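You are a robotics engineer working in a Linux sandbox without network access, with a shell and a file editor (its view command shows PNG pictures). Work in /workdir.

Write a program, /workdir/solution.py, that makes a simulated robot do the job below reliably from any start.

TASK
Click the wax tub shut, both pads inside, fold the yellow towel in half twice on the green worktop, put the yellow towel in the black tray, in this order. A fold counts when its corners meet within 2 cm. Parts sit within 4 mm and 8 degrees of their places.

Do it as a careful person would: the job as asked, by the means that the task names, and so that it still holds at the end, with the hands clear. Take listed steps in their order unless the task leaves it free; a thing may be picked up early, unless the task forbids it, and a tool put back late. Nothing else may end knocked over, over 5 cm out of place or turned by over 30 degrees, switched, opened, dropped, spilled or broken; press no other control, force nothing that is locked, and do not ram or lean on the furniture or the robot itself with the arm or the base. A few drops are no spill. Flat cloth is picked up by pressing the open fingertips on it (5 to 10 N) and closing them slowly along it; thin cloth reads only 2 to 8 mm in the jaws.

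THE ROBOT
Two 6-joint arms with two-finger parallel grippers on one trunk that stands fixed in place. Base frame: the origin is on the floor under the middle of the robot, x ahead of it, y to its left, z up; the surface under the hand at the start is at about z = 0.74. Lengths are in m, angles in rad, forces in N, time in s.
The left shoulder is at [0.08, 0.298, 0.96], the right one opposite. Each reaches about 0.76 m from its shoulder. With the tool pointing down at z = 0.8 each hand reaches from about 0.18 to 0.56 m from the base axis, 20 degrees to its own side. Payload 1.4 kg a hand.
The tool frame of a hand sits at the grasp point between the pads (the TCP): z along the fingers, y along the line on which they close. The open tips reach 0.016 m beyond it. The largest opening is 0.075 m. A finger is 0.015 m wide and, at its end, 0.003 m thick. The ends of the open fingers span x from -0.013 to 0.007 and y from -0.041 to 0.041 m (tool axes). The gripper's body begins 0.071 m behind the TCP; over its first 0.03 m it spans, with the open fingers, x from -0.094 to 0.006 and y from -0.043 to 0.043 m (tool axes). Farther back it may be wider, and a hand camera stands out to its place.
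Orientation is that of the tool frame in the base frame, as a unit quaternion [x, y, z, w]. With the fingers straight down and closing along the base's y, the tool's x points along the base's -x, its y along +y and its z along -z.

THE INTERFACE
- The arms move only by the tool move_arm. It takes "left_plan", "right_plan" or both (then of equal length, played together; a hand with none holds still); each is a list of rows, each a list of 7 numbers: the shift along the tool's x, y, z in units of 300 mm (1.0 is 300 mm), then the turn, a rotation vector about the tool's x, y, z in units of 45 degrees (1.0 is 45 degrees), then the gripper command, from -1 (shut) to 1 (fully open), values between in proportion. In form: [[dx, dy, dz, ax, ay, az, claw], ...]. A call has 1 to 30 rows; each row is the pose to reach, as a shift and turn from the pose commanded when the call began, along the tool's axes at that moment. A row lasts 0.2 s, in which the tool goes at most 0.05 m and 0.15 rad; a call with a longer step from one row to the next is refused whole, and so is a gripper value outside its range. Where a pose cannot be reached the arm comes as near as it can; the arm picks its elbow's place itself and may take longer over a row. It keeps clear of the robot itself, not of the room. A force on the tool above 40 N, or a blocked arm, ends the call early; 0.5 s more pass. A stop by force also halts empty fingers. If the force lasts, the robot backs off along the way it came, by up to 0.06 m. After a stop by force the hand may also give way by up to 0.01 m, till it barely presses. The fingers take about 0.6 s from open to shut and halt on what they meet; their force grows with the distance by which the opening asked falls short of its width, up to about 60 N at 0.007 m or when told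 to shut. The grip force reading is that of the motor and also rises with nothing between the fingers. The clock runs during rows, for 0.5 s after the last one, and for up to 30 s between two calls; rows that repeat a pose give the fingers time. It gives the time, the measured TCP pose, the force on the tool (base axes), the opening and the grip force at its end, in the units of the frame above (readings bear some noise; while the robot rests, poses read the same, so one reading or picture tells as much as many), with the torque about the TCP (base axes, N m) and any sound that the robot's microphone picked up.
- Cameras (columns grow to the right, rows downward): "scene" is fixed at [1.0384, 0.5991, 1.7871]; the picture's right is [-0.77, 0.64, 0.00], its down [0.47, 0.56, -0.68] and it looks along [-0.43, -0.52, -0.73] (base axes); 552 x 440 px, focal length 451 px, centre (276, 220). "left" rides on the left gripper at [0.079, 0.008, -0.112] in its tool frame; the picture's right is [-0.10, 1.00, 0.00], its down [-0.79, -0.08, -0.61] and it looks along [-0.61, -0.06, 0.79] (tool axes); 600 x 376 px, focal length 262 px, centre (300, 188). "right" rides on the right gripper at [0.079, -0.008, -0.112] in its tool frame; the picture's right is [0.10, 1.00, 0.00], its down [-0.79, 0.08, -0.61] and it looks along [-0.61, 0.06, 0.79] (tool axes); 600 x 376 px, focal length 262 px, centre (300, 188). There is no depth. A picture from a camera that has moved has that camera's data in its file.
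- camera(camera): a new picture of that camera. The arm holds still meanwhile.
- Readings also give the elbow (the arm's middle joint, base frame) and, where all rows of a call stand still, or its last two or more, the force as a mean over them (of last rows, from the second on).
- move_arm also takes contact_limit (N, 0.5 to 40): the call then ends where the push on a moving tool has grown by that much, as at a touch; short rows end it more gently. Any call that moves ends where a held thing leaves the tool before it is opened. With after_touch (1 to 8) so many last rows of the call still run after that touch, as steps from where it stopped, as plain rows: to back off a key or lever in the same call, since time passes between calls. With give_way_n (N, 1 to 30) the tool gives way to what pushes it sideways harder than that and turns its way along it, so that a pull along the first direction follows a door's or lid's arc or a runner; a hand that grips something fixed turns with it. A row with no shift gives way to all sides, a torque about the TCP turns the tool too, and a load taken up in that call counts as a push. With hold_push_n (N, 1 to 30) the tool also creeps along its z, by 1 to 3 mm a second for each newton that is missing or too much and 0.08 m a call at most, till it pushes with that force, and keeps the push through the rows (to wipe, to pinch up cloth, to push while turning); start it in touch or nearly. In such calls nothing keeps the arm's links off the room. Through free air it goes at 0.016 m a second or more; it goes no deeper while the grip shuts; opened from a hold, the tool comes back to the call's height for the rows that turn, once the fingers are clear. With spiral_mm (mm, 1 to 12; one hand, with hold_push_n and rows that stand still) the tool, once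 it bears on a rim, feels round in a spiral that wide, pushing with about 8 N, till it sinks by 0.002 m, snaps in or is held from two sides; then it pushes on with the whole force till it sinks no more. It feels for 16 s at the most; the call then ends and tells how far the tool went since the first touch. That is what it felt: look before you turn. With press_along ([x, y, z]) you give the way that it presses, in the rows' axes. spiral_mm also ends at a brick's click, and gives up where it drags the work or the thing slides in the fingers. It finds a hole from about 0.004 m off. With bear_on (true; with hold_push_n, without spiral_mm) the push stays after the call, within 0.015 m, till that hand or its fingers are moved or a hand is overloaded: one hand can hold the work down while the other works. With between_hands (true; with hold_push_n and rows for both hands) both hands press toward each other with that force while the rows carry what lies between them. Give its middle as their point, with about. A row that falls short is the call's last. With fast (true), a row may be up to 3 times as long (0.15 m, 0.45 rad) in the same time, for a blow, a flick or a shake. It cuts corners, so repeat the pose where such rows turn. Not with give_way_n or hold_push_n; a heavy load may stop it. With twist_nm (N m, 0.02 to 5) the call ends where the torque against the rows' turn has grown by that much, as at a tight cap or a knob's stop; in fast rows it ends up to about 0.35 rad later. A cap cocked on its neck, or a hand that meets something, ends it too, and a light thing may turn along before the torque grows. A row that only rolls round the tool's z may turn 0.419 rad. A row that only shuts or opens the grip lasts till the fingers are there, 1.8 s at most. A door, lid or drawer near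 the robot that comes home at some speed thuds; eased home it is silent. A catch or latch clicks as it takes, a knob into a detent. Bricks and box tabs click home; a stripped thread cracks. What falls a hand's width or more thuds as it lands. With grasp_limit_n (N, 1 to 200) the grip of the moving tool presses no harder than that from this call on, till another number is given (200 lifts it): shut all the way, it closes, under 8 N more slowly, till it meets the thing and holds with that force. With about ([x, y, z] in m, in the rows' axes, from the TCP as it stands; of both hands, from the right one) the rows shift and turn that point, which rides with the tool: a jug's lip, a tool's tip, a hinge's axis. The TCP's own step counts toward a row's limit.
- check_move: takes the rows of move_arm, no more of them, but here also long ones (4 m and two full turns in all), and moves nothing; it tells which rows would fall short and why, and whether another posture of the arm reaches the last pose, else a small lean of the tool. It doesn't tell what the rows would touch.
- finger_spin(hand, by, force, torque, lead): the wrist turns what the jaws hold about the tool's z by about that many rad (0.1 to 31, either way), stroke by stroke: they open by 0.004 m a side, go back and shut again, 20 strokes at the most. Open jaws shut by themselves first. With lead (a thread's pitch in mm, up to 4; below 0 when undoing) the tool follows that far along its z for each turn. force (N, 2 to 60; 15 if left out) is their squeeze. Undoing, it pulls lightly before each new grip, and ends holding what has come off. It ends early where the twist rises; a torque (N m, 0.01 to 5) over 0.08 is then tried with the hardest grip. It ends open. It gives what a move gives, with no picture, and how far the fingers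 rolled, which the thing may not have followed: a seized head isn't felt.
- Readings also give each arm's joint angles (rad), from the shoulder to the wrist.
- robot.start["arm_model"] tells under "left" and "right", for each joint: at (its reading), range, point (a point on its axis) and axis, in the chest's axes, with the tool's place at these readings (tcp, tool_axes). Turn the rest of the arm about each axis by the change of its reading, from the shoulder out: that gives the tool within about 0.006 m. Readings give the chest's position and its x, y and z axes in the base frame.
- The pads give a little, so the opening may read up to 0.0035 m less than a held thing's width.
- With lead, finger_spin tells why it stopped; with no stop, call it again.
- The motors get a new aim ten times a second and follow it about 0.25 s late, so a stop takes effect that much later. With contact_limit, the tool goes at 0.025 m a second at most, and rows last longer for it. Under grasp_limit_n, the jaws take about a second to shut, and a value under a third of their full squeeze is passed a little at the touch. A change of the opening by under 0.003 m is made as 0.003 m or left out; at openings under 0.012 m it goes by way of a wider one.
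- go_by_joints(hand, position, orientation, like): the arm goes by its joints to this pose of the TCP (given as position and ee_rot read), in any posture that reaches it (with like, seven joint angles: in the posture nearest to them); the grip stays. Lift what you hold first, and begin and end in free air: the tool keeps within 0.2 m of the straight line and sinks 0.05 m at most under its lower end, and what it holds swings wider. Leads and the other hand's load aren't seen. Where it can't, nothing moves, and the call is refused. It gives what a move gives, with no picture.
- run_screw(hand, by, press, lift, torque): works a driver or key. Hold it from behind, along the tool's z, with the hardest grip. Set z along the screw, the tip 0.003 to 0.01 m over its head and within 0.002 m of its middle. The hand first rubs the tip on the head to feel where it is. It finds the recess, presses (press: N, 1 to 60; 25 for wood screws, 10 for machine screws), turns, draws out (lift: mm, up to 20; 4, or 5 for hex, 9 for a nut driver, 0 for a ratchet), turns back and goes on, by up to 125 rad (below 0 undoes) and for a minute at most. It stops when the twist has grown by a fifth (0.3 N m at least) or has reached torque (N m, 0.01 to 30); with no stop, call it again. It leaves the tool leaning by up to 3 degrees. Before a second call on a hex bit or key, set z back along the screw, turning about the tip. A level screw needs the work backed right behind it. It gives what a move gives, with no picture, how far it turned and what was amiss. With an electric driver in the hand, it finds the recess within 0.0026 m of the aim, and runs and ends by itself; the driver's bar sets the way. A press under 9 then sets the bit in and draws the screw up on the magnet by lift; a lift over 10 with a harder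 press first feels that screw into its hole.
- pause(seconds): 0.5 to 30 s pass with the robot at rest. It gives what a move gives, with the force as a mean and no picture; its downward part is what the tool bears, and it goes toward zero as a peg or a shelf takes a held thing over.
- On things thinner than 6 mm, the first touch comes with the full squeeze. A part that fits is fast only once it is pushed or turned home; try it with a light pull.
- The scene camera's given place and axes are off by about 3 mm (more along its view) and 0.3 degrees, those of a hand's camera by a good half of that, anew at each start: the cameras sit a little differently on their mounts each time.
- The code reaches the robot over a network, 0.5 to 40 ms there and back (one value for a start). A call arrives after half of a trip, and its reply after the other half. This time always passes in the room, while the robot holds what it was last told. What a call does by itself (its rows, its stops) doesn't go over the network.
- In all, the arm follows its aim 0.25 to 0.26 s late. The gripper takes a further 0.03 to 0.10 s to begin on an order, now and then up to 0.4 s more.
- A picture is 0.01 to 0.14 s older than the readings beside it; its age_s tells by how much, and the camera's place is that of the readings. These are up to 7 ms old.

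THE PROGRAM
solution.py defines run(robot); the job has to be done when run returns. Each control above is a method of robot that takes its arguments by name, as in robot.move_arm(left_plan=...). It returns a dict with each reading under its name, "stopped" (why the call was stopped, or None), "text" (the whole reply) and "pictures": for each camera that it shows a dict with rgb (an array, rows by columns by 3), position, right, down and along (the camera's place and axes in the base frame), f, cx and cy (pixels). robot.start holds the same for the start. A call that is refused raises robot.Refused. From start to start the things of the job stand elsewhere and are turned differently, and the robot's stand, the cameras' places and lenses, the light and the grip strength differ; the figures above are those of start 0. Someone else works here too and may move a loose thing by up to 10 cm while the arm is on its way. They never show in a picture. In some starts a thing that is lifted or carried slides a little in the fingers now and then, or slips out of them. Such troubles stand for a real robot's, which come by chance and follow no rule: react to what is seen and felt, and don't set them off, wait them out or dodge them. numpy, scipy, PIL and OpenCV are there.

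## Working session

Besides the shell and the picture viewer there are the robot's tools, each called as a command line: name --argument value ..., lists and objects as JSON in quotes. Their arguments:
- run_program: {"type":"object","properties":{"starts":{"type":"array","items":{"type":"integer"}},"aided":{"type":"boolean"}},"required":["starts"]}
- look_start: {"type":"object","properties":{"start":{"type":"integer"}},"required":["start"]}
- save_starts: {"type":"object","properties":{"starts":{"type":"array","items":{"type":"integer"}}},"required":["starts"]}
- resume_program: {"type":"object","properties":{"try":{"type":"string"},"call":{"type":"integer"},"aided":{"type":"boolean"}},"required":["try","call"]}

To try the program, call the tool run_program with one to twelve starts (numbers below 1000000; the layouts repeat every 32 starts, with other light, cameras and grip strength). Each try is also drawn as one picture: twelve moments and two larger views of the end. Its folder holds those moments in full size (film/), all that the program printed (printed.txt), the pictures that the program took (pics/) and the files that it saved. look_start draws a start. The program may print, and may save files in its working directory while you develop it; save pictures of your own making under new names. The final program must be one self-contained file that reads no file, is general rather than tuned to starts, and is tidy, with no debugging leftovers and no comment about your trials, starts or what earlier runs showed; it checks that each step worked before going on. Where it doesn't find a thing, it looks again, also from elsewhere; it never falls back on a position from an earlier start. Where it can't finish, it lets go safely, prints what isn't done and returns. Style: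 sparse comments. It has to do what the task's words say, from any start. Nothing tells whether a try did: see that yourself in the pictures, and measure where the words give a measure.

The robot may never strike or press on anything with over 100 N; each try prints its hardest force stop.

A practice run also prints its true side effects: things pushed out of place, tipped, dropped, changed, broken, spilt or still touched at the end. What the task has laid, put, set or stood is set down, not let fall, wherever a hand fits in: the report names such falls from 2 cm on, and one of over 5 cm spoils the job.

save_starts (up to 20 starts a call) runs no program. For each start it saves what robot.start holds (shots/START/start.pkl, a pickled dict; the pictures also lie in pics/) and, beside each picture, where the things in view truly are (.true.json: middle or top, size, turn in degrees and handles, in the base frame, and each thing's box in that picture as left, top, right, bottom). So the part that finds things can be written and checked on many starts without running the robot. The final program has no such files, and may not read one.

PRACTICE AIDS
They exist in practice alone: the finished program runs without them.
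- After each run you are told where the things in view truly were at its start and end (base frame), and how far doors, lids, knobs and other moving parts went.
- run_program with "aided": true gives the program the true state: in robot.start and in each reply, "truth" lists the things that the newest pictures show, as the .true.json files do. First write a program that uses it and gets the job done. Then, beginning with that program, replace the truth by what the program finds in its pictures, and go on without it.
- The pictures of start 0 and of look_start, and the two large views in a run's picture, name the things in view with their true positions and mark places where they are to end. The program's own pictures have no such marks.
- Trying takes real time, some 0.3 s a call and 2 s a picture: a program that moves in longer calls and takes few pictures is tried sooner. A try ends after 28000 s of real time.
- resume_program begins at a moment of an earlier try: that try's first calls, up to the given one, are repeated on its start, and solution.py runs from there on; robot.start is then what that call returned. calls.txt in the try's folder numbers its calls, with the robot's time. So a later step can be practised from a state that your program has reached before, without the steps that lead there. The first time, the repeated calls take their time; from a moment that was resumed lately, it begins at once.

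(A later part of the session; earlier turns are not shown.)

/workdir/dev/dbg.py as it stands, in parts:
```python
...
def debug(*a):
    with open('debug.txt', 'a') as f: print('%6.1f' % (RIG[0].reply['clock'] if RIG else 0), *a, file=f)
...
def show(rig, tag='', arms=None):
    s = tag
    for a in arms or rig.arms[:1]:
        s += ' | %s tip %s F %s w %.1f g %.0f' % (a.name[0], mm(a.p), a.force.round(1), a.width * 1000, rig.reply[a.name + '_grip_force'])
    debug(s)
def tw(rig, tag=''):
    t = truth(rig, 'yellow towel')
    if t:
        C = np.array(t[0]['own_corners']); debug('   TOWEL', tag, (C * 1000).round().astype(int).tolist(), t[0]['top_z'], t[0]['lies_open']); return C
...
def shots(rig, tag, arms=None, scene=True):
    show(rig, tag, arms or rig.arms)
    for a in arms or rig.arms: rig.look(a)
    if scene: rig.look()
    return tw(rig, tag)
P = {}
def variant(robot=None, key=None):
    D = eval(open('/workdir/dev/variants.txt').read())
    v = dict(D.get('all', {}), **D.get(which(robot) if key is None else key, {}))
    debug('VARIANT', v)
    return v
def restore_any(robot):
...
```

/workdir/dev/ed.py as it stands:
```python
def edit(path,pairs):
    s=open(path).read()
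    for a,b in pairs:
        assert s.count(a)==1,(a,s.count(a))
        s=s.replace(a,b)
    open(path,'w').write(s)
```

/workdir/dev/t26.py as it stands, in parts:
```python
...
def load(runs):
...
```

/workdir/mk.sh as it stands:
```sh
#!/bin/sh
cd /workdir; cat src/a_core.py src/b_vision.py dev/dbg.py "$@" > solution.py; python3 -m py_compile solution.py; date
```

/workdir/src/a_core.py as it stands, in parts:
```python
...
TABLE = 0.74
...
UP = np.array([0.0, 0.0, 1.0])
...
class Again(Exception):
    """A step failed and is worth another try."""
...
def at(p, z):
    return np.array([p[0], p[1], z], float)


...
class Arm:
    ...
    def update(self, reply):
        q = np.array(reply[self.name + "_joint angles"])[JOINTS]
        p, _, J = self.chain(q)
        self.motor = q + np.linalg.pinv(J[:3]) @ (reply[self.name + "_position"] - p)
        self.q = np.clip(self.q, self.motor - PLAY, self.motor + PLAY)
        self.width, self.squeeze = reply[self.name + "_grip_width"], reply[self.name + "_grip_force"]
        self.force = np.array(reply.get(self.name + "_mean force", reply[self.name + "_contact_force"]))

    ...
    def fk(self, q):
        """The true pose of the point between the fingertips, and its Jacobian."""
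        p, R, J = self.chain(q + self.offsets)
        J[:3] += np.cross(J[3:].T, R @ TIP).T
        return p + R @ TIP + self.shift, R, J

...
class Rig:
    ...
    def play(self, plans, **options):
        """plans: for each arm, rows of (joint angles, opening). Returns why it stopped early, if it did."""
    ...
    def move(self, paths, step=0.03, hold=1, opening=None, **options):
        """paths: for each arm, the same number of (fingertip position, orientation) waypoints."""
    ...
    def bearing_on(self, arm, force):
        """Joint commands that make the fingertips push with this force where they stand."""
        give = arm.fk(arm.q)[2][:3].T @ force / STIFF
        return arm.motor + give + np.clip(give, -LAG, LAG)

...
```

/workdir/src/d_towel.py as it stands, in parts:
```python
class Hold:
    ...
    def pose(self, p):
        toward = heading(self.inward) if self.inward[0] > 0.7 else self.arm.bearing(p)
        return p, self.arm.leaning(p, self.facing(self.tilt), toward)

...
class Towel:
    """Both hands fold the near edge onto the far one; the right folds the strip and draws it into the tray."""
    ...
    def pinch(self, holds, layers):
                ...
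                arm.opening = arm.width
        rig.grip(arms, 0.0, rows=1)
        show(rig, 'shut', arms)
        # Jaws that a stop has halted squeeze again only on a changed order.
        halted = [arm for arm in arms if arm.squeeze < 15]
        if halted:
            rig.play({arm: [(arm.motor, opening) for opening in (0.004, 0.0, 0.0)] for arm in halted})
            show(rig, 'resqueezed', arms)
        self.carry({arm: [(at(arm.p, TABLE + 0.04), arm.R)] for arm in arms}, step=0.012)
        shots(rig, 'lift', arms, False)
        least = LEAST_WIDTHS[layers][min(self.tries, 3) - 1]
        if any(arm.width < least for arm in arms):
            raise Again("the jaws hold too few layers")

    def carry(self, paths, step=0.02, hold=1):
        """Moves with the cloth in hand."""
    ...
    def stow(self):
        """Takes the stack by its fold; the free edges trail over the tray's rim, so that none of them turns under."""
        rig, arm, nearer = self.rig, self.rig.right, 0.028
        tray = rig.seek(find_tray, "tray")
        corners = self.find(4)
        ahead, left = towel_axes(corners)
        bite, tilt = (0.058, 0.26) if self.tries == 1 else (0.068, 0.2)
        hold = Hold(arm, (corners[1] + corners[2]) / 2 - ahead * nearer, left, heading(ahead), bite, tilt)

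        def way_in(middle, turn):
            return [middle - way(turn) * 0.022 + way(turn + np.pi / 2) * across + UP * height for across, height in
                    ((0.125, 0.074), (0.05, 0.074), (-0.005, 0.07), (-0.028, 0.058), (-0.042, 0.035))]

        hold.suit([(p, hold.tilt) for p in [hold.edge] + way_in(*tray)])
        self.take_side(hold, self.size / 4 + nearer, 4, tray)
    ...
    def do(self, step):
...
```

run_program --starts '[444,445,446,447,448,449,450,451,452,453,461,474]' --aided true

```text
start 444: the program ran to its end; ended at 131 s after 120 calls; force stops 0; side effects: none; picture: runs/126_start444/film.png
truly, at the start (base frame, m): wax tub middle [0.417, 0.42, 0.772], turned 35.0 degrees; wax pad middle [0.484, 0.191, 0.748], turned 110.0 degrees; wax pad middle [0.418, 0.279, 0.748], turned -163.0 degrees; tub lid middle [0.345, 0.186, 0.747], turned -46.0 degrees; yellow towel middle [0.435, -0.071, 0.744], its own corners [[0.223, 0.053, 0.744], [0.301, -0.281, 0.743], [0.649, -0.204, 0.745], [0.566, 0.142, 0.744]], 98% lying open; green worktop top [0.552, -0.1, 0.74], turned -90.0 degrees; black tray top [0.41, -0.45, 0.744], turned -90.0 degrees
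truly, at the end (base frame, m): wax tub middle [0.417, 0.42, 0.772], turned 35.0 degrees; wax pad middle [0.484, 0.191, 0.748], turned 110.0 degrees; wax pad middle [0.418, 0.279, 0.748], turned -163.0 degrees; tub lid middle [0.345, 0.186, 0.747], turned -46.0 degrees; yellow towel middle [0.416, -0.45, 0.756], its own corners [[0.496, -0.357, 0.753], [0.489, -0.352, 0.756], [0.495, -0.365, 0.764], [0.495, -0.356, 0.747]], 26% lying open; green worktop top [0.552, -0.1, 0.74], turned -90.0 degrees; black tray top [0.41, -0.45, 0.744], turned -90.0 degrees; black tray middle [0.41, -0.45, 0.76], turned -90.0 degrees

start 445: the program ran to its end; ended at 131 s after 122 calls; force stops 0; side effects: none; picture: runs/126_start445/film.png
truly, at the start (base frame, m): wax tub middle [0.272, 0.275, 0.772], turned 92.0 degrees; wax pad middle [0.361, 0.343, 0.748], turned -69.0 degrees; wax pad middle [0.405, 0.44, 0.748], turned 161.0 degrees; tub lid middle [0.303, 0.457, 0.747], turned -2.0 degrees; yellow towel middle [0.467, 0.083, 0.744], its own corners [[0.27, 0.229, 0.744], [0.311, -0.111, 0.743], [0.666, -0.072, 0.745], [0.621, 0.281, 0.744]], 98% lying open; green worktop top [0.502, 0.05, 0.74], turned -90.0 degrees; black tray top [0.36, -0.3, 0.744], turned -90.0 degrees; black tray middle [0.36, -0.3, 0.76], turned -90.0 degrees
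truly, at the end (base frame, m): wax tub middle [0.272, 0.275, 0.772], turned 92.0 degrees; wax pad middle [0.361, 0.343, 0.748], turned -69.0 degrees; wax pad middle [0.405, 0.44, 0.748], turned 161.0 degrees; tub lid middle [0.303, 0.457, 0.747], turned -2.0 degrees; yellow towel middle [0.362, -0.302, 0.756], its own corners [[0.44, -0.209, 0.752], [0.44, -0.208, 0.758], [0.446, -0.222, 0.765], [0.44, -0.208, 0.747]], 26% lying open; green worktop top [0.502, 0.05, 0.74], turned -90.0 degrees; black tray top [0.36, -0.3, 0.744], turned -90.0 degrees; black tray middle [0.36, -0.3, 0.76], turned -90.0 degrees

start 446: the program ran to its end; ended at 134 s after 121 calls; force stops 0; side effects: none; picture: runs/126_start446/film.png
truly, at the start (base frame, m): wax tub middle [0.39, 0.443, 0.772], turned 144.0 degrees; wax pad middle [0.443, 0.243, 0.748], turned -154.0 degrees; wax pad middle [0.509, 0.465, 0.748], turned -168.0 degrees; tub lid middle [0.354, 0.268, 0.747], turned 89.0 degrees; yellow towel middle [0.463, 0.004, 0.744], its own corners [[0.264, 0.147, 0.744], [0.31, -0.193, 0.743], [0.664, -0.148, 0.745], [0.614, 0.204, 0.744]], 98% lying open; green worktop top [0.552, 0.0, 0.74], turned -90.0 degrees; black tray top [0.41, -0.35, 0.744], turned -90.0 degrees
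truly, at the end (base frame, m): wax tub middle [0.39, 0.443, 0.772], turned 144.0 degrees; wax pad middle [0.443, 0.243, 0.748], turned -154.0 degrees; wax pad middle [0.509, 0.465, 0.748], turned -168.0 degrees; tub lid middle [0.354, 0.268, 0.747], turned 89.0 degrees; yellow towel middle [0.415, -0.348, 0.756], its own corners [[0.491, -0.257, 0.752], [0.495, -0.251, 0.756], [0.497, -0.264, 0.765], [0.492, -0.257, 0.747]], 26% lying open; green worktop top [0.552, 0.0, 0.74], turned -90.0 degrees; black tray top [0.41, -0.35, 0.744], turned -90.0 degrees; black tray middle [0.41, -0.35, 0.76], turned -90.0 degrees

start 447: the program ran to its end; ended at 135 s after 122 calls; force stops 0; side effects: none; picture: runs/126_start447/film.png
truly, at the start (base frame, m): wax tub middle [0.368, 0.226, 0.772], turned -10.0 degrees; wax pad middle [0.62, 0.329, 0.748], turned -20.0 degrees; wax pad middle [0.516, 0.229, 0.748], turned 91.0 degrees; tub lid middle [0.566, 0.424, 0.747], turned 30.0 degrees; yellow towel middle [0.558, -0.002, 0.744], its own corners [[0.361, 0.144, 0.744], [0.402, -0.197, 0.743], [0.757, -0.156, 0.745], [0.711, 0.196, 0.744]], 98% lying open; green worktop top [0.652, -0.05, 0.74], turned -90.0 degrees; black tray top [0.51, -0.4, 0.744], turned -90.0 degrees
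truly, at the end (base frame, m): wax tub middle [0.368, 0.226, 0.772], turned -10.0 degrees; wax pad middle [0.62, 0.329, 0.748], turned -20.0 degrees; wax pad middle [0.516, 0.229, 0.748], turned 91.0 degrees; tub lid middle [0.566, 0.424, 0.747], turned 30.0 degrees; yellow towel middle [0.512, -0.395, 0.756], its own corners [[0.592, -0.307, 0.753], [0.592, -0.298, 0.758], [0.596, -0.313, 0.764], [0.593, -0.309, 0.747]], 26% lying open; green worktop top [0.652, -0.05, 0.74], turned -90.0 degrees; black tray top [0.51, -0.4, 0.744], turned -90.0 degrees; black tray middle [0.51, -0.4, 0.76], turned -90.0 degrees

start 448: the program ran to its end; ended at 137 s after 121 calls; force stops 0; side effects: none; picture: runs/126_start448/film.png
truly, at the start (base frame, m): wax tub middle [0.521, 0.421, 0.772], turned -122.0 degrees; wax pad middle [0.546, 0.19, 0.748], turned -23.0 degrees; wax pad middle [0.328, 0.357, 0.748], turned 1.0 degrees; tub lid middle [0.442, 0.223, 0.747], turned 128.0 degrees; yellow towel middle [0.498, -0.047, 0.744], its own corners [[0.304, 0.104, 0.744], [0.338, -0.238, 0.743], [0.693, -0.206, 0.745], [0.656, 0.148, 0.744]], 97% lying open; green worktop top [0.602, -0.05, 0.74], turned -90.0 degrees; black tray top [0.46, -0.4, 0.744], turned -90.0 degrees; black tray middle [0.46, -0.4, 0.76], turned -90.0 degrees
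truly, at the end (base frame, m): wax tub middle [0.521, 0.421, 0.772], turned -122.0 degrees; wax pad middle [0.546, 0.19, 0.748], turned -23.0 degrees; wax pad middle [0.328, 0.357, 0.748], turned 1.0 degrees; tub lid middle [0.442, 0.223, 0.747], turned 128.0 degrees; yellow towel middle [0.465, -0.392, 0.756], its own corners [[0.54, -0.302, 0.753], [0.542, -0.295, 0.758], [0.547, -0.309, 0.764], [0.544, -0.295, 0.748]], 26% lying open; green worktop top [0.602, -0.05, 0.74], turned -90.0 degrees; black tray top [0.46, -0.4, 0.744], turned -90.0 degrees; black tray middle [0.46, -0.4, 0.76], turned -90.0 degrees

start 449: the program ran to its end; ended at 164 s after 135 calls; force stops 0; side effects: none; picture: runs/126_start449/film.png
truly, at the start (base frame, m): wax tub middle [0.474, 0.49, 0.772], turned -164.0 degrees; wax pad middle [0.36, 0.364, 0.748], turned -97.0 degrees; wax pad middle [0.516, 0.244, 0.748], turned 112.0 degrees; tub lid middle [0.497, 0.383, 0.747], turned -170.0 degrees; yellow towel middle [0.548, 0.026, 0.744], its own corners [[0.344, 0.162, 0.744], [0.402, -0.176, 0.743], [0.754, -0.119, 0.745], [0.692, 0.231, 0.744]], 98% lying open; green worktop top [0.652, 0.0, 0.74], turned -90.0 degrees; black tray top [0.51, -0.35, 0.744], turned -90.0 degrees
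truly, at the end (base frame, m): wax tub middle [0.474, 0.49, 0.772], turned -164.0 degrees; wax pad middle [0.36, 0.364, 0.748], turned -97.0 degrees; wax pad middle [0.516, 0.244, 0.748], turned 112.0 degrees; tub lid middle [0.497, 0.383, 0.747], turned -170.0 degrees; yellow towel middle [0.512, -0.358, 0.756], its own corners [[0.582, -0.254, 0.753], [0.581, -0.263, 0.758], [0.585, -0.275, 0.769], [0.583, -0.254, 0.747]], 26% lying open; green worktop top [0.652, 0.0, 0.74], turned -90.0 degrees; black tray top [0.51, -0.35, 0.744], turned -90.0 degrees; black tray middle [0.51, -0.35, 0.76], turned -90.0 degrees

start 450: the program ran to its end; ended at 144 s after 121 calls; force stops 0; side effects: none; picture: runs/126_start450/film.png
truly, at the start (base frame, m): wax tub middle [0.426, 0.425, 0.772], turned 135.0 degrees; wax pad middle [0.539, 0.415, 0.748], turned 43.0 degrees; wax pad middle [0.638, 0.208, 0.748], turned -52.0 degrees; tub lid middle [0.418, 0.276, 0.747], turned 55.0 degrees; yellow towel middle [0.516, -0.048, 0.744], its own corners [[0.322, 0.102, 0.744], [0.357, -0.24, 0.743], [0.712, -0.206, 0.745], [0.673, 0.147, 0.744]], 98% lying open; green worktop top [0.602, -0.05, 0.74], turned -90.0 degrees; black tray top [0.46, -0.4, 0.744], turned -90.0 degrees
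truly, at the end (base frame, m): wax tub middle [0.426, 0.425, 0.772], turned 135.0 degrees; wax pad middle [0.539, 0.415, 0.748], turned 43.0 degrees; wax pad middle [0.638, 0.208, 0.748], turned -52.0 degrees; tub lid middle [0.418, 0.276, 0.747], turned 55.0 degrees; yellow towel middle [0.461, -0.391, 0.756], its own corners [[0.539, -0.297, 0.752], [0.536, -0.294, 0.757], [0.543, -0.308, 0.763], [0.539, -0.298, 0.747]], 26% lying open; green worktop top [0.602, -0.05, 0.74], turned -90.0 degrees; black tray top [0.46, -0.4, 0.744], turned -90.0 degrees; black tray middle [0.46, -0.4, 0.76], turned -90.0 degrees

start 451: the program ran to its end; ended at 129 s after 120 calls; force stops 0; side effects: none; picture: runs/126_start451/film.png
truly, at the start (base frame, m): wax tub middle [0.405, 0.176, 0.772], turned 116.0 degrees; wax pad middle [0.29, 0.117, 0.748], turned -167.0 degrees; wax pad middle [0.628, 0.195, 0.748], turned -116.0 degrees; tub lid middle [0.517, 0.326, 0.747], turned -112.0 degrees; yellow towel middle [0.489, -0.134, 0.744], its own corners [[0.281, -0.003, 0.744], [0.348, -0.34, 0.743], [0.699, -0.273, 0.745], [0.627, 0.075, 0.744]], 98% lying open; green worktop top [0.602, -0.15, 0.74], turned -90.0 degrees; black tray top [0.46, -0.5, 0.744], turned -90.0 degrees
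truly, at the end (base frame, m): wax tub middle [0.405, 0.176, 0.772], turned 116.0 degrees; wax pad middle [0.29, 0.117, 0.748], turned -167.0 degrees; wax pad middle [0.628, 0.195, 0.748], turned -116.0 degrees; tub lid middle [0.517, 0.326, 0.747], turned -112.0 degrees; yellow towel middle [0.465, -0.491, 0.756], its own corners [[0.548, -0.401, 0.752], [0.54, -0.395, 0.757], [0.546, -0.409, 0.764], [0.549, -0.402, 0.747]], 26% lying open; green worktop top [0.602, -0.15, 0.74], turned -90.0 degrees; black tray top [0.46, -0.5, 0.744], turned -90.0 degrees; black tray middle [0.46, -0.5, 0.76], turned -90.0 degrees

start 452: the program ran to its end; ended at 154 s after 127 calls; force stops 0; side effects: none; picture: runs/126_start452/film.png
truly, at the start (base frame, m): wax tub middle [0.419, 0.174, 0.772], turned 169.0 degrees; wax pad middle [0.602, 0.212, 0.748], turned 180.0 degrees; wax pad middle [0.515, 0.113, 0.748], turned 36.0 degrees; tub lid middle [0.298, 0.3, 0.747], turned 16.0 degrees; yellow towel middle [0.476, -0.146, 0.744], its own corners [[0.281, 0.003, 0.744], [0.318, -0.339, 0.743], [0.673, -0.303, 0.745], [0.632, 0.05, 0.744]], 98% lying open; green worktop top [0.602, -0.15, 0.74], turned -90.0 degrees; black tray top [0.46, -0.5, 0.744], turned -90.0 degrees; red tray middle [0.36, 0.76, 0.753], turned -90.0 degrees
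truly, at the end (base frame, m): wax tub middle [0.419, 0.174, 0.772], turned 169.0 degrees; wax pad middle [0.602, 0.212, 0.748], turned 180.0 degrees; wax pad middle [0.515, 0.113, 0.748], turned 36.0 degrees; tub lid middle [0.298, 0.3, 0.747], turned 16.0 degrees; yellow towel middle [0.455, -0.499, 0.757], its own corners [[0.537, -0.422, 0.753], [0.531, -0.403, 0.752], [0.54, -0.416, 0.762], [0.542, -0.407, 0.749]], 26% lying open; green worktop top [0.602, -0.15, 0.74], turned -90.0 degrees; black tray top [0.46, -0.5, 0.744], turned -90.0 degrees; black tray middle [0.46, -0.5, 0.76], turned -90.0 degrees; red tray middle [0.36, 0.76, 0.753], turned -90.0 degrees

start 453: the program ran to its end; ended at 143 s after 120 calls; force stops 0; side effects: none; picture: runs/126_start453/film.png
truly, at the start (base frame, m): wax tub middle [0.343, 0.304, 0.772], turned -173.0 degrees; wax pad middle [0.528, 0.32, 0.748], turned 60.0 degrees; wax pad middle [0.434, 0.446, 0.748], turned -103.0 degrees; tub lid middle [0.209, 0.316, 0.747], turned -86.0 degrees; yellow towel middle [0.45, 0.013, 0.744], its own corners [[0.25, 0.155, 0.744], [0.299, -0.185, 0.743], [0.652, -0.137, 0.745], [0.599, 0.214, 0.744]], 98% lying open; green worktop top [0.502, 0.0, 0.74], turned -90.0 degrees; black tray top [0.36, -0.35, 0.744], turned -90.0 degrees; black tray middle [0.36, -0.35, 0.76], turned -90.0 degrees
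truly, at the end (base frame, m): wax tub middle [0.343, 0.304, 0.772], turned -173.0 degrees; wax pad middle [0.528, 0.32, 0.748], turned 60.0 degrees; wax pad middle [0.434, 0.446, 0.748], turned -103.0 degrees; tub lid middle [0.209, 0.316, 0.747], turned -86.0 degrees; yellow towel middle [0.361, -0.341, 0.756], its own corners [[0.439, -0.248, 0.752], [0.437, -0.243, 0.757], [0.442, -0.255, 0.764], [0.443, -0.252, 0.747]], 26% lying open; green worktop top [0.502, 0.0, 0.74], turned -90.0 degrees; black tray top [0.36, -0.35, 0.744], turned -90.0 degrees; black tray middle [0.36, -0.35, 0.76], turned -90.0 degrees

start 461: the program ran to its end; ended at 145 s after 126 calls; force stops 0; side effects: none; picture: runs/126_start461/film.png
truly, at the start (base frame, m): wax tub middle [0.321, 0.298, 0.772], turned 103.0 degrees; wax pad middle [0.533, 0.477, 0.748], turned 91.0 degrees; wax pad middle [0.515, 0.34, 0.748], turned 45.0 degrees; tub lid middle [0.343, 0.492, 0.747], turned -7.0 degrees; yellow towel middle [0.552, 0.073, 0.744], its own corners [[0.38, 0.248, 0.744], [0.368, -0.095, 0.743], [0.725, -0.111, 0.745], [0.734, 0.245, 0.744]], 98% lying open; green worktop top [0.602, 0.05, 0.74], turned -90.0 degrees; black tray top [0.46, -0.3, 0.744], turned -90.0 degrees; black tray middle [0.46, -0.3, 0.76], turned -90.0 degrees
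truly, at the end (base frame, m): wax tub middle [0.321, 0.298, 0.772], turned 103.0 degrees; wax pad middle [0.533, 0.477, 0.748], turned 91.0 degrees; wax pad middle [0.515, 0.34, 0.748], turned 45.0 degrees; tub lid middle [0.343, 0.492, 0.747], turned -7.0 degrees; yellow towel middle [0.458, -0.296, 0.756], its own corners [[0.54, -0.205, 0.753], [0.535, -0.2, 0.756], [0.54, -0.214, 0.764], [0.54, -0.206, 0.747]], 26% lying open; green worktop top [0.602, 0.05, 0.74], turned -90.0 degrees; black tray top [0.46, -0.3, 0.744], turned -90.0 degrees; black tray middle [0.46, -0.3, 0.76], turned -90.0 degrees

start 474: the program ran to its end; ended at 142 s after 122 calls; force stops 0; side effects: none; picture: runs/126_start474/film.png
truly, at the start (base frame, m): wax tub middle [0.566, 0.531, 0.772], turned 18.0 degrees; wax pad middle [0.427, 0.481, 0.748], turned -167.0 degrees; wax pad middle [0.462, 0.326, 0.748], turned 41.0 degrees; tub lid middle [0.329, 0.576, 0.747], turned -132.0 degrees; yellow towel middle [0.452, 0.058, 0.744], its own corners [[0.253, 0.202, 0.744], [0.298, -0.138, 0.743], [0.653, -0.095, 0.745], [0.604, 0.258, 0.744]], 98% lying open; green worktop top [0.552, 0.05, 0.74], turned -90.0 degrees; black tray top [0.41, -0.3, 0.744], turned -90.0 degrees; black tray middle [0.41, -0.3, 0.76], turned -90.0 degrees
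truly, at the end (base frame, m): wax tub middle [0.566, 0.531, 0.772], turned 18.0 degrees; wax pad middle [0.427, 0.481, 0.748], turned -167.0 degrees; wax pad middle [0.462, 0.326, 0.748], turned 41.0 degrees; tub lid middle [0.329, 0.576, 0.747], turned -132.0 degrees; yellow towel middle [0.413, -0.299, 0.756], its own corners [[0.491, -0.208, 0.753], [0.484, -0.195, 0.757], [0.489, -0.208, 0.765], [0.492, -0.207, 0.747]], 26% lying open; green worktop top [0.552, 0.05, 0.74], turned -90.0 degrees; black tray top [0.41, -0.3, 0.744], turned -90.0 degrees; black tray middle [0.41, -0.3, 0.76], turned -90.0 degrees
```

```bash
cd /workdir && python3 dev/sv.py 126 | cut -c1-200; python3 dev/d2.py 126; grep -E "AGAIN" runs/126_*/debug.txt
```

```text
{scoop: 0.45, sink: 0.2}
   t444 w 13.2 zp 8.4 zs 10.3 dy 17 slide -9 | shift y [-0.  2.  0.] x [1. 5. 7.] | m2 12 mS 14 
   t447 w 14.0 zp 7.1 zs 7.8 dy 14 slide -14 | shift y [-0.  3. -2.] x [1. 3. 7.] | m2 10 mS 16 
   t449 w 9.6 zp 9.4 zs 13.7 dy 13 slide -12 | shift y [ 2.  5. -5.] x [-2.  0. 11.] | m2 18 mS 21 
   t452 w 12.3 zp 12.5 zs 12.5 dy 13 slide -12 | shift y [-14.  -7. -11.] x [0. 1. 4.] | m2 16 mS 20 
   t461 w 13.8 zp 5.5 zs 6.2 dy 14 slide -10 | shift y [-0. -2. -3.] x [8. 3. 7.] | m2 13 mS 15 
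{scoop: 0.45}
   t446 w 12.7 zp 7.4 zs 9.8 dy 13 slide -16 | shift y [-3.  1. -6.] x [-0.  1. 10.] | m2 9 mS 13 
   t448 w 10.7 zp 7.1 zs 9.9 dy 13 slide -12 | shift y [ -8.  -8. -11.] x [-4. -2.  4.] | m2 11 mS 15 
   t451 w 13.7 zp 6.2 zs 6.0 dy 15 slide -12 | shift y [4. 4. 0.] x [ 2. -1.  5.] | m2 11 mS 15 
{sink: 0.25}
   t445 w 13.3 zp 4.8 zs 4.4 dy 9 slide -14 | shift y [-2.  0. -2.] x [4. 4. 9.] | m2 12 mS 15 
   t450 w 13.8 zp 10.4 zs 10.2 dy 13 slide -10 | shift y [ 2.  4. -1.] x [-1.  1.  6.] | m2 9 mS 16 
   t453 w 13.8 zp 7.3 zs 8.3 dy 13 slide -13 | shift y [-0.  0. -3.] x [-2.  1.  5.] | m2 11 mS 13 
   t474 w 11.6 zp 5.3 zs 9.0 dy 12 slide -13 | shift y [-5. -4. -9.] x [-0. -3.  5.] | m2 17 mS 15 
 444  -0  -1  -4   8   9 -97 -11  -7   2  -9  12  -6   0   4  -9  14   4 18 
 445  -4  -1  -2   9   9 -88  -4  -3  -0 -12  12   0   6   0 -14  15  16 16 
 446  -2   3   7  14  16 -85   2  -5   5  -1   9   3   5   6  -7  13  12 18 
 447  -3   2  -1  10  10 -88  -4  -4   8  -2  10  -1   3  11  -4  16   8 8 
 448  -2   1  -0   7   7 -87  -0  -1   8  -3  11  -2   3   0 -14  15   0 11 
 449   1  -2   6  21  22 -90  -2  -9 -14 -16  18  -2   2  -9 -21  21  12 33 30 16 
 450  -1   0  -4  11  12 -86  -4  -2   0  -9   9  -3   4   4 -10  16   0 17 
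 451  -2  -3  -2   9   9 -93  -8  -8   3  -7  11  -9  -3   7  -7  15   0 15 
 452  -6  -2 -11  14  18 -93 -12  -6  11   2  16 -11  -2   4  -9  20   0 14 
 453  -3   4   0  10  10 -91  -7  -6   9  -0  11  -6  -1   9  -3  13   8 11 
 461 -11   1   1   7  11 -88  -8  -7   8  -5  13  -5   0   6  -8  15  12 14 
 474  -3   4   2  10  10 -88  -5  -8  16   8  17  -8  -3  12  -1  15  20 11 
       a  ya   b  yb  m1 tip exB exC eyB eyC  m2 sxB sxC syB syC  mS pitch
      -3   1  -1  11  12 -89  -5  -6   5  -5  12  -4   1   4  -9  16   8
     3.0 2.4 4.5 3.8 4.2 3.1 3.8 2.4 7.1 6.2 2.7 3.9 3.0 5.4 5.2 2.4 6.6
```

```bash
cd /workdir && for s in 449 452; do awk '/MARK first/{p=1} /MARK stow/{p=0} p' runs/126_start$s/debug.txt | grep -vE "TEXT|find|TOWEL  " | cut -c1-200; echo; done
```

```text
  18.2 MARK first_fold 16
  25.6 approach left [341.  147.9 744. ] [341.2 149.8 744. ]
  25.6 approach right [ 392.8 -161.2  744. ] [ 396.4 -161.3  744. ]
  28.2 approach left [341.2 149.8 744. ] [341.1 150.5 744. ]
  28.2 approach right [ 396.4 -161.3  744. ] [ 396.4 -160.9  744. ]
  34.4 pressed | l tip [350.  154.3 745.6] F [ 0.2  0.  10.1] w 36.0 g 0 | r tip [ 403.6 -159.8  742.3] F [ 1.4  2.  11. ] w 36.0 g 0
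  43.6 STOP stopped in row 5 (right hand): the held thing left the tool; the commanded pose is now the measured one
  45.1 pressed | l tip [355.2 154.6 745.6] F [0.3 0.2 9.8] w 13.6 g 1 | r tip [ 407.6 -160.1  741.9] F [ 0.8  1.5 10.9] w 12.6 g 0
  47.7 STOP stopped in row 2 (right hand): the held thing left the tool; the commanded pose is now the measured one
  48.7 shut | l tip [357.9 156.5 746.7] F [ 0.5 -0.6  3.6] w 3.2 g 55 | r tip [ 410.  -160.3  743.2] F [-0.8  0.3  3.9] w 2.6 g 54
  50.3 lift | l tip [358.4 156.2 777.6] F [ 0.2 -0.2 -2.4] w 3.2 g 54 | r tip [ 409.1 -160.8  777.2] F [ 0.3 -0.7 -1.7] w 2.6 g 54
  51.5    TOWEL lift [[361, 162, 781], [409, -159, 775], [736, -128, 745], [681, 227, 744]] 0.786 0.95
  51.5 shifts [  0.  246.3]
  55.2 anchored [ 1.6  2.9 -7.9]
  55.9 anchored [-0.1 -3.3 -8.5]
  57.5 corner scene left [501.6 205.8 744. ]
  57.5 corner scene right [ 565.3 -147.4  744. ]
  57.5    TOWEL far [[341, 158, 891], [392, -160, 887], [570, -147, 745], [506, 205, 744]] 0.898 0.55
  62.3 overhang left [-5, 'h'] radius 149.5
  62.3 overhang right [2, 'h'] radius 149.5
  62.3 laid | l tip [475.7 186.1 763.9] F [-4.2  0.8  0.6] w 3.2 g 54 | r tip [ 529.2 -128.1  764.1] F [-6.1 -1.9  1.3] w 2.6 g 54
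  62.3    TOWEL laid [[478, 194, 769], [528, -126, 761], [570, -147, 745], [507, 205, 744]] 0.784 0.5
  66.7 FOLD1 | l tip [480.7 184.6 840.8] F [ 3.6 -1.1 -0.2] w 35.6 g 0 | r tip [ 531.4 -129.8  842.1] F [ 3.   0.5 -0.5] w 35.6 g 0
  68.0    TOWEL FOLD1 [[508, 203, 749], [572, -125, 757], [570, -147, 745], [507, 205, 743]] 0.758 0.51
  68.0 MARK second_fold 57
  72.1 pitch 12.000000000000002
  72.1 room 64.0
  76.6 approach right [ 484.1 -156.2  748. ] [ 487.4 -160.1  748. ]
  79.0 approach right [ 487.4 -160.1  748. ] [ 488.5 -160.6  748. ]
  84.2 pressed | r tip [ 482.3 -145.   744. ] F [ 0.9  0.1 11.6] w 47.4 g 0
  90.1 shut | r tip [ 480.4 -134.2  746.3] F [-2.1 -0.4  5.7] w 6.6 g 34
  91.4 lift | r tip [ 482.9 -132.7  779. ] F [-0.3  0.4 -2. ] w 6.2 g 31
  92.7    TOWEL lift [[508, 193, 749], [567, -138, 773], [554, -158, 760], [507, 195, 743]] 0.806 0.47
  92.7 back 82.7
  95.9 corner scene right [525.3  66.5 748. ]
  95.9    TOWEL far [[532, 56, 749], [573, -164, 885], [552, -197, 873], [531, 58, 743]] 0.91 0.34
  95.9 back 87.2
 100.9 overhang right [33, 'h'] radius 148.1
 100.9 laid | r tip [448.5  19.5 767.7] F [-4.6 -5.3  0.7] w 5.6 g 54
 100.9    TOWEL laid [[532, 56, 749], [523, 66, 765], [517, -7, 787], [531, 58, 743]] 0.795 0.24
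 108.0 overhang right [30, 'h'] radius 138.5
 108.0 laid | r tip [448.2   7.3 765.5] F [-4.7 -5.4  1.4] w 5.6 g 54
 108.0    TOWEL laid [[532, 56, 749], [518, 55, 760], [518, -17, 786], [531, 58, 743]] 0.793 0.26
 115.1 overhang right [16, 'h'] radius 130.5
 115.1 laid | r tip [450.1  -2.8 764.5] F [-4.6 -5.4  1.4] w 5.6 g 55
 115.1    TOWEL laid [[532, 56, 749], [523, 43, 760], [519, -27, 786], [531, 58, 743]] 0.793 0.26
 115.1 lean -11.199023819245344
 118.9 FOLD2 | r tip [453.3 -21.3 858.9] F [ 0.  -0.4 -1.8] w 55.6 g 0
 120.1    TOWEL FOLD2 [[532, 56, 749], [531, 44, 754], [525, 41, 763], [531, 58, 743]] 0.773 0.26

  17.8 MARK first_fold 16
  25.4 approach left [273.5  -1.9 744. ] [278.4  -6.8 744. ]
  25.4 approach right [ 311.2 -324.5  744. ] [ 313.9 -324.4  744. ]
  27.8 approach left [278.4  -6.8 744. ] [278.1  -8.2 744. ]
  27.8 approach right [ 313.9 -324.4  744. ] [ 314.1 -324.9  744. ]
  34.2 pressed | l tip [288.   -3.8 746.9] F [ 0.6 -1.8  9. ] w 36.1 g 0 | r tip [ 319.9 -323.6  744.3] F [-1.6  0.3 14. ] w 35.9 g 0
  47.0 shut | l tip [294.3  -3.6 747.6] F [ 1.6 -2.3  1.8] w 4.8 g 9 | r tip [ 326.1 -325.8  745.3] F [-0.2  0.4  5.6] w 2.9 g 56
  53.0 resqueezed | l tip [294.6  -3.4 747.9] F [ 1.6 -2.   1.1] w 4.8 g 9 | r tip [ 326.5 -325.8  745.5] F [-0.4  0.2  3.6] w 2.9 g 56
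  54.3 lift | l tip [294.5  -2.6 778.7] F [-0.7 -1.  -1.4] w 4.8 g 9 | r tip [ 326.  -325.9  780.4] F [-0.1  0.4 -1.4] w 2.6 g 55
  55.5    TOWEL lift [[297, 4, 781], [324, -339, 776], [654, -310, 745], [622, 47, 744]] 0.785 0.96
  55.5 shifts [11.2 97. ]
  59.4 corner scene left [481.3  40.5 744. ]
  59.4 corner scene right [ 517.1 -316.2  744. ]
  59.4    TOWEL far [[298, 19, 890], [328, -328, 883], [518, -316, 745], [484, 39, 744]] 0.891 0.58
  64.2 overhang left [-5, 'h'] radius 149.5
  64.2 overhang right [-8, 'h'] radius 149.5
  64.2 laid | l tip [447.1  27.  762.9] F [ 0.4 -0.8  1.4] w 4.8 g 9 | r tip [ 481.9 -296.4  759.5] F [-4.2  0.1  0.9] w 2.6 g 56
  64.2    TOWEL laid [[447, 36, 765], [478, -311, 754], [517, -316, 745], [484, 39, 744]] 0.767 0.51
  69.0 FOLD1 | l tip [449.6  32.2 836.3] F [ 1.2 -1.7 -0.4] w 35.2 g 0 | r tip [ 483.1 -298.2  842. ] F [3.7 0.3 0.2] w 35.4 g 0
  70.2    TOWEL FOLD1 [[478, 37, 757], [501, -306, 758], [513, -319, 745], [484, 39, 744]] 0.758 0.51
  70.2 MARK second_fold 54
  74.1 pitch 0.0
  74.1 room 49.1
  77.5 approach right [ 431.7 -322.7  748. ] [ 431.6 -325.8  748. ]
  79.9 approach right [ 431.6 -325.8  748. ] [ 431.9 -326.1  748. ]
  84.8 pressed | r tip [ 426.5 -308.2  746.9] F [0.5 0.3 9.3] w 48.4 g 0
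  93.9 shut | r tip [ 421.9 -295.3  752.2] F [0.3 1.4 3.6] w 7.3 g 41
  95.2 lift | r tip [ 421.4 -295.   778.1] F [-1.  -0.1 -1.9] w 7.3 g 40
  96.4    TOWEL lift [[480, 27, 756], [492, -313, 797], [497, -322, 777], [486, 29, 744]] 0.8 0.48
  96.4 back 86.7
  99.4 corner scene right [499.5 -55.5 748. ]
  99.4    TOWEL far [[492, -61, 756], [498, -288, 908], [507, -302, 887], [497, -59, 744]] 0.908 0.34
  99.4 back 91.5
 104.2 overhang right [14, 'h'] radius 146.0
 104.2 laid | r tip [ 410.8 -102.2  768. ] F [-4.2 -3.4  1.3] w 7.0 g 39
 104.2    TOWEL laid [[493, -61, 754], [480, -95, 799], [483, -115, 793], [497, -59, 744]] 0.8 0.25
 104.2 lean -10.42038645174888
 107.9 FOLD2 | r tip [ 413.3 -120.7  856.6] F [-0.8  0.  -1. ] w 55.0 g 0
 109.1    TOWEL FOLD2 [[493, -61, 749], [485, -50, 747], [492, -58, 760], [498, -59, 743]] 0.774 0.26
```

```bash
cd /workdir && cp dev/d_towel_v6.py src/d_towel.py && python3 - <<'E'
exec(open('dev/ed.py').read())
edit('src/d_towel.py',[('''        self.carry({arm: [(at(arm.p, TABLE + 0.04), arm.R)] for arm in arms}, step=0.012)
''','''        if layers == 4 and self.tries <= P.get('undos', 0) and arms[0].width < P.get('undo', 0.0125):
            arm, hold = arms[0], holds[0]
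            tw(rig, 'thin')
            sent = rig.bearing_on(arm, -P.get('undo_force', 7) * UP)
            rise = np.linalg.pinv(arm.fk(arm.q)[2]) @ np.r_[UP * np.sin(hold.tilt) * hold.opening / 2 + hold.inward * P.get('undo_shift', 0), 0, 0, 0]
            rig.play({arm: [(sent, 0.0)] * 2 + [(sent + rise * t, 0.012 + (hold.opening - 0.012) * t) for t in np.arange(1, 11) / 10]})
            show(rig, 'undone', arms)
            self.holds = []
            rig.move({arm: [hold.pose(at(arm.p, TABLE + 0.1))]})
            shots(rig, 'UNDONE', arms, False)
            raise Again("the jaws hold too few layers")
        self.carry({arm: [(at(arm.p, TABLE + 0.04), arm.R)] for arm in arms}, step=0.012)
'''),('(0.058, 0.26) if self.tries == 1 else (0.068, 0.2)',"(0.058, 0.26) if self.tries <= 1 + P.get('undos', 0) else (0.068, 0.2)")])
E
cat > src/f_stow.py <<'E'


def run(robot):
    rig, path = restore_any(robot)
    P.update(variant(key=0))
    towel = Towel(rig)
    towel.size = pickle.load(open(path, 'rb'))['state']['size']
    debug([l for l in open(path.replace('state_stow.pkl', 'debug.txt')) if 'TOWEL FOLD2' in l][-1].strip())
    debug('MARK stow')
    towel.do(towel.stow)
E
echo "{'all': dict(undos=2)}" > dev/variants.txt; ./mk.sh src/c_tub.py src/d_towel.py src/e_survey.py src/f_stow.py; grep "MARK stow" runs/125_start4{12,13,29,15}/debug.txt runs/126_start4{48,49,52,74}/debug.txt
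```

```text
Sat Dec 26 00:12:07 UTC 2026
runs/125_start412/debug.txt: 223.4 MARK stow 203
runs/125_start413/debug.txt: 249.3 MARK stow 223
runs/125_start429/debug.txt: 247.7 MARK stow 217
runs/125_start415/debug.txt: 268.4 MARK stow 237
runs/126_start448/debug.txt:  97.6 MARK stow 84
runs/126_start449/debug.txt: 120.1 MARK stow 95
runs/126_start452/debug.txt: 109.1 MARK stow 84
runs/126_start474/debug.txt: 102.3 MARK stow 86
```

resume_program --try "125_start412" --call 203 --aided true

```text
start 412: the program ran to its end; ended at 263 s after 37 calls; force stops 0; side effects: none; picture: runs/127_start412/film.png
truly, at the start (base frame, m): wax tub middle [0.417, 0.42, 0.772], turned 35.0 degrees; wax pad middle [0.484, 0.191, 0.748], turned 110.0 degrees; wax pad middle [0.418, 0.279, 0.748], turned -163.0 degrees; tub lid middle [0.345, 0.186, 0.747], turned -46.0 degrees; yellow towel middle [0.435, -0.071, 0.744], its own corners [[0.223, 0.053, 0.744], [0.301, -0.281, 0.743], [0.649, -0.204, 0.745], [0.566, 0.142, 0.744]], 98% lying open; green worktop top [0.552, -0.1, 0.74], turned -90.0 degrees; black tray top [0.41, -0.45, 0.744], turned -90.0 degrees; red tray middle [0.31, 0.81, 0.753], turned -90.0 degrees
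truly, at the end (base frame, m): wax tub middle [0.415, 0.42, 0.772], turned 36.0 degrees; wax pad middle [0.416, 0.42, 0.793], turned 83.0 degrees; wax pad middle [0.415, 0.42, 0.777], turned -141.0 degrees; tub lid middle [0.415, 0.42, 0.799], turned -5.0 degrees; yellow towel middle [0.415, -0.444, 0.757], its own corners [[0.492, -0.356, 0.753], [0.493, -0.348, 0.756], [0.496, -0.361, 0.766], [0.495, -0.347, 0.748]], 25% lying open; green worktop top [0.552, -0.1, 0.74], turned -90.0 degrees; black tray top [0.41, -0.45, 0.744], turned -90.0 degrees; black tray middle [0.41, -0.45, 0.76], turned -90.0 degrees
```

resume_program --try "125_start429" --call 217 --aided true

```text
start 429: the program crashed; ended at 209 s after 0 calls; force stops 0; side effects: none; picture: runs/128_start429/film.png
truly, at the start (base frame, m): wax tub middle [0.321, 0.298, 0.772], turned 103.0 degrees; wax pad middle [0.533, 0.477, 0.748], turned 91.0 degrees; wax pad middle [0.515, 0.34, 0.748], turned 45.0 degrees; tub lid middle [0.343, 0.492, 0.747], turned -7.0 degrees; yellow towel middle [0.552, 0.073, 0.744], its own corners [[0.38, 0.248, 0.744], [0.368, -0.095, 0.743], [0.725, -0.111, 0.745], [0.734, 0.245, 0.744]], 98% lying open; green worktop top [0.602, 0.05, 0.74], turned -90.0 degrees; black tray top [0.46, -0.3, 0.744], turned -90.0 degrees; black tray middle [0.46, -0.3, 0.76], turned -90.0 degrees
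truly, at the end (base frame, m): wax tub middle [0.32, 0.299, 0.772], turned 103.0 degrees; wax pad middle [0.319, 0.299, 0.793], turned 117.0 degrees; wax pad middle [0.319, 0.299, 0.777], turned 101.0 degrees; tub lid middle [0.32, 0.299, 0.799], turned -42.0 degrees; yellow towel middle [0.404, 0.081, 0.746], its own corners [[0.492, 0.254, 0.749], [0.482, -0.091, 0.759], [0.482, -0.103, 0.745], [0.497, 0.255, 0.743]], 52% lying open; green worktop top [0.602, 0.05, 0.74], turned -90.0 degrees; black tray top [0.46, -0.3, 0.744], turned -90.0 degrees; black tray middle [0.46, -0.3, 0.76], turned -90.0 degrees
Traceback (most recent call last):
  File "solution.py", line 1549, in run
    rig, path = restore_any(robot)
                ~~~~~~~~~~~^^^^^^^
  File "solution.py", line 843, in restore_any
    raise RuntimeError('no state')
RuntimeError: no state
```

```bash
cd /workdir && grep -vE "TEXT|find" runs/127_start412/debug.txt | cut -c1-180; for r in 125_start429 125_start413 125_start415; do t=$(grep "MARK stow" runs/$r/debug.txt | awk '{print $1}'); echo $r $t; awk -v t=$t '$2>t-0.2 && $2<t+0.4' runs/$r/calls.txt; done
```

```text
 223.4 RESTORED /workdir/runs/125_start412/state_stow.pkl
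 223.4 VARIANT {'undos': 2}
 223.4 223.4    TOWEL FOLD2 [[529, -50, 748], [526, -49, 753], [523, -55, 764], [528, -52, 743]] 0.775 0.26
 223.4 MARK stow
 226.0    TOWEL  [[529, -50, 748], [526, -49, 753], [523, -55, 764], [528, -52, 743]] 0.775 0.26
 226.0 room 75.5
 230.0 approach right [ 457.5 -242.9  756. ] [ 450.3 -244.   756. ]
 232.4 approach right [ 450.3 -244.   756. ] [ 451.1 -244.1  756. ]
 237.3 pressed | r tip [ 443.7 -220.8  746.9] F [ 3.1  0.  11.8] w 63.7 g 0
 242.4 shut | r tip [ 438.7 -214.   749.6] F [ 0.2 -0.5  5.4] w 12.5 g 33
 244.2 lift | r tip [ 440.5 -212.9  778.4] F [ 1.1  0.  -2.1] w 11.2 g 52
 245.5    TOWEL lift [[525, -63, 748], [522, -62, 753], [519, -68, 764], [524, -65, 743]] 0.814 0.22
 251.3 over | r tip [ 384.2 -450.9  808.3] F [-4.   3.3 -0.5] w 10.6 g 52
 252.5    TOWEL over [[496, -344, 753], [497, -337, 757], [499, -348, 766], [500, -336, 748]] 0.846 0.19
 254.2 mid | r tip [ 384.  -488.1  773.8] F [-3.   3.6 -0.5] w 10.6 g 52
 255.4    TOWEL mid [[492, -356, 753], [493, -349, 757], [496, -360, 766], [495, -347, 748]] 0.81 0.22
 255.4 trailing 100.4
 259.6 STOWED | r tip [ 384.8 -487.5  877.5] F [-1.   0.2 -2.7] w 39.9 g 0
 260.9    TOWEL STOWED [[492, -356, 753], [493, -348, 756], [496, -361, 766], [495, -347, 748]] 0.778 0.25
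 262.7 stowed [[-76.9, -79.9], [112.9, 99.6]]
125_start429 247.7
245 247.7 s pause
246 247.8 s camera
247 247.8 s camera
125_start413 249.3
259 249.3 s pause
260 249.4 s camera
261 249.4 s camera
125_start415 268.4
237 268.4 s pause
238 268.4 s camera
239 268.4 s camera
```

```bash
cd /workdir && echo "{'all': dict(undos=2, undo=0.0129)}" > dev/variants.txt; for f in runs/10[2-9]*/debug.txt runs/115*/debug.txt runs/12[56]*/debug.txt; do awk '/MARK stow/{p=1} p&&/shut \|/&&!a{a=$(NF-2)"/"$NF} p&&/lift \|/&&!b{b=$(NF-2)"/"$NF} END{if(b)print b, a}' $f; done 2>/dev/null | sort -n | tr '\n' ';'
```

```text
9.1/50 9.5/51;9.1/56 9.5/57;9.2/60 9.7/60;9.4/48 9.5/49;9.6/45 10.0/47;9.7/42 10.1/43;9.9/35 10.0/35;9.9/49 10.1/50;9.9/51 10.1/53;10.0/51 10.0/51;10.1/54 11.7/33;10.2/56 10.2/57;10.3/37 10.6/39;10.3/50 10.6/52;10.6/46 10.6/46;10.7/55 10.7/56;10.7/57 11.0/59;10.9/56 11.0/57;11.0/49 11.2/50;11.0/49 11.2/50;11.1/52 11.5/53;11.2/42 11.5/43;11.3/46 11.7/48;11.4/59 11.6/60;11.5/36 12.2/39;11.5/43 11.9/44;11.5/43 12.0/45;11.6/42 11.6/44;11.6/44 11.9/46;11.6/45 11.9/46;11.7/49 12.0/50;11.7/55 12.0/55;12.0/48 12.2/48;12.1/44 12.1/44;12.2/35 12.8/37;12.2/48 12.4/49;12.2/50 12.5/52;12.2/55 12.3/55;12.3/49 12.5/50;12.3/50 12.5/51;12.4/50 12.7/50;12.4/52 12.4/52;12.4/54 12.4/54;12.5/33 12.7/34;12.5/44 13.0/47;12.5/47 12.5/48;12.5/48 12.9/50;12.5/59 13.0/59;12.6/39 12.6/40;12.6/49 13.0/52;12.6/60 13.1/60;12.7/34 12.9/35;12.7/47 13.0/48;12.8/49 13.6/52;12.8/60 12.8/60;12.9/52 13.6/57;13.0/52 13.2/54;13.0/52 13.2/55;13.0/52 13.4/55;13.0/57 13.2/57;13.0/57 13.2/58;13.0/58 13.2/58;13.1/53 13.4/56;13.2/43 13.9/46;13.2/48 13.9/50;13.2/55 13.4/58;13.3/44 13.4/45;13.3/46 13.5/47;13.4/42 14.1/46;13.4/46 14.1/51;13.4/47 13.9/50;13.4/48 14.0/51;13.4/50 13.6/51;13.4/50 13.6/52;13.5/46 14.1/49;13.6/45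 13.9/48;13.6/45 14.3/48;13.6/47 13.8/49;13.6/48 14.1/50;13.7/44 14.0/46;13.7/46 14.1/48;13.7/47 13.8/48;13.7/49 13.7/50;13.7/49 14.3/51;13.7/50 13.7/52;13.8/42 14.4/46;13.8/43 14.0/43;13.8/45 13.8/46;13.8/46 14.0/47;13.8/47 14.0/49;13.8/52 13.9/54;13.8/52 14.2/55;13.9/42 14.6/46;13.9/43 14.2/45;13.9/46 14.6/49;14.0/42 14.3/44;14.0/42 14.3/46;14.0/42 14.5/44;14.0/43 14.3/45;14.0/46 14.2/47;14.0/46 14.3/48;14.2/42 14.6/45;14.2/48 14.2/49;14.3/43 14.7/46;14.4/47 15.0/51;14.6/48 15.4/50;14.9/43 15.4/45;15.0/33 15.0/35;15.9/48 16.1/49;
```

resume_program --try "125_start412" --call 203 --aided true

```text
start 412: the program ran to its end; ended at 295 s after 62 calls; force stops 0; side effects: none; picture: runs/129_start412/film.png
truly, at the start (base frame, m): wax tub middle [0.417, 0.42, 0.772], turned 35.0 degrees; wax pad middle [0.484, 0.191, 0.748], turned 110.0 degrees; wax pad middle [0.418, 0.279, 0.748], turned -163.0 degrees; tub lid middle [0.345, 0.186, 0.747], turned -46.0 degrees; yellow towel middle [0.435, -0.071, 0.744], its own corners [[0.223, 0.053, 0.744], [0.301, -0.281, 0.743], [0.649, -0.204, 0.745], [0.566, 0.142, 0.744]], 98% lying open; green worktop top [0.552, -0.1, 0.74], turned -90.0 degrees; black tray top [0.41, -0.45, 0.744], turned -90.0 degrees; red tray middle [0.31, 0.81, 0.753], turned -90.0 degrees
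truly, at the end (base frame, m): wax tub middle [0.415, 0.42, 0.772], turned 36.0 degrees; tub lid middle [0.415, 0.42, 0.799], turned -5.0 degrees; yellow towel middle [0.412, -0.45, 0.756], its own corners [[0.489, -0.357, 0.752], [0.488, -0.352, 0.757], [0.491, -0.365, 0.766], [0.488, -0.355, 0.747]], 26% lying open; green worktop top [0.552, -0.1, 0.74], turned -90.0 degrees; black tray top [0.41, -0.45, 0.744], turned -90.0 degrees; black tray middle [0.41, -0.45, 0.76], turned -90.0 degrees
```

resume_program --try "125_start429" --call 245 --aided true

```text
start 429: the program ran to its end; ended at 361 s after 77 calls; force stops 0; side effects: none; picture: runs/130_start429/film.png
truly, at the start (base frame, m): wax tub middle [0.321, 0.298, 0.772], turned 103.0 degrees; wax pad middle [0.533, 0.477, 0.748], turned 91.0 degrees; wax pad middle [0.515, 0.34, 0.748], turned 45.0 degrees; tub lid middle [0.343, 0.492, 0.747], turned -7.0 degrees; yellow towel middle [0.552, 0.073, 0.744], its own corners [[0.38, 0.248, 0.744], [0.368, -0.095, 0.743], [0.725, -0.111, 0.745], [0.734, 0.245, 0.744]], 98% lying open; green worktop top [0.602, 0.05, 0.74], turned -90.0 degrees; black tray top [0.46, -0.3, 0.744], turned -90.0 degrees; black tray middle [0.46, -0.3, 0.76], turned -90.0 degrees
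truly, at the end (base frame, m): wax tub middle [0.32, 0.299, 0.772], turned 103.0 degrees; tub lid middle [0.32, 0.299, 0.799], turned -42.0 degrees; yellow towel middle [0.456, -0.303, 0.756], its own corners [[0.529, -0.213, 0.752], [0.535, -0.208, 0.754], [0.544, -0.221, 0.764], [0.533, -0.209, 0.747]], 26% lying open; green worktop top [0.602, 0.05, 0.74], turned -90.0 degrees; black tray top [0.46, -0.3, 0.744], turned -90.0 degrees; black tray middle [0.46, -0.3, 0.76], turned -90.0 degrees
```

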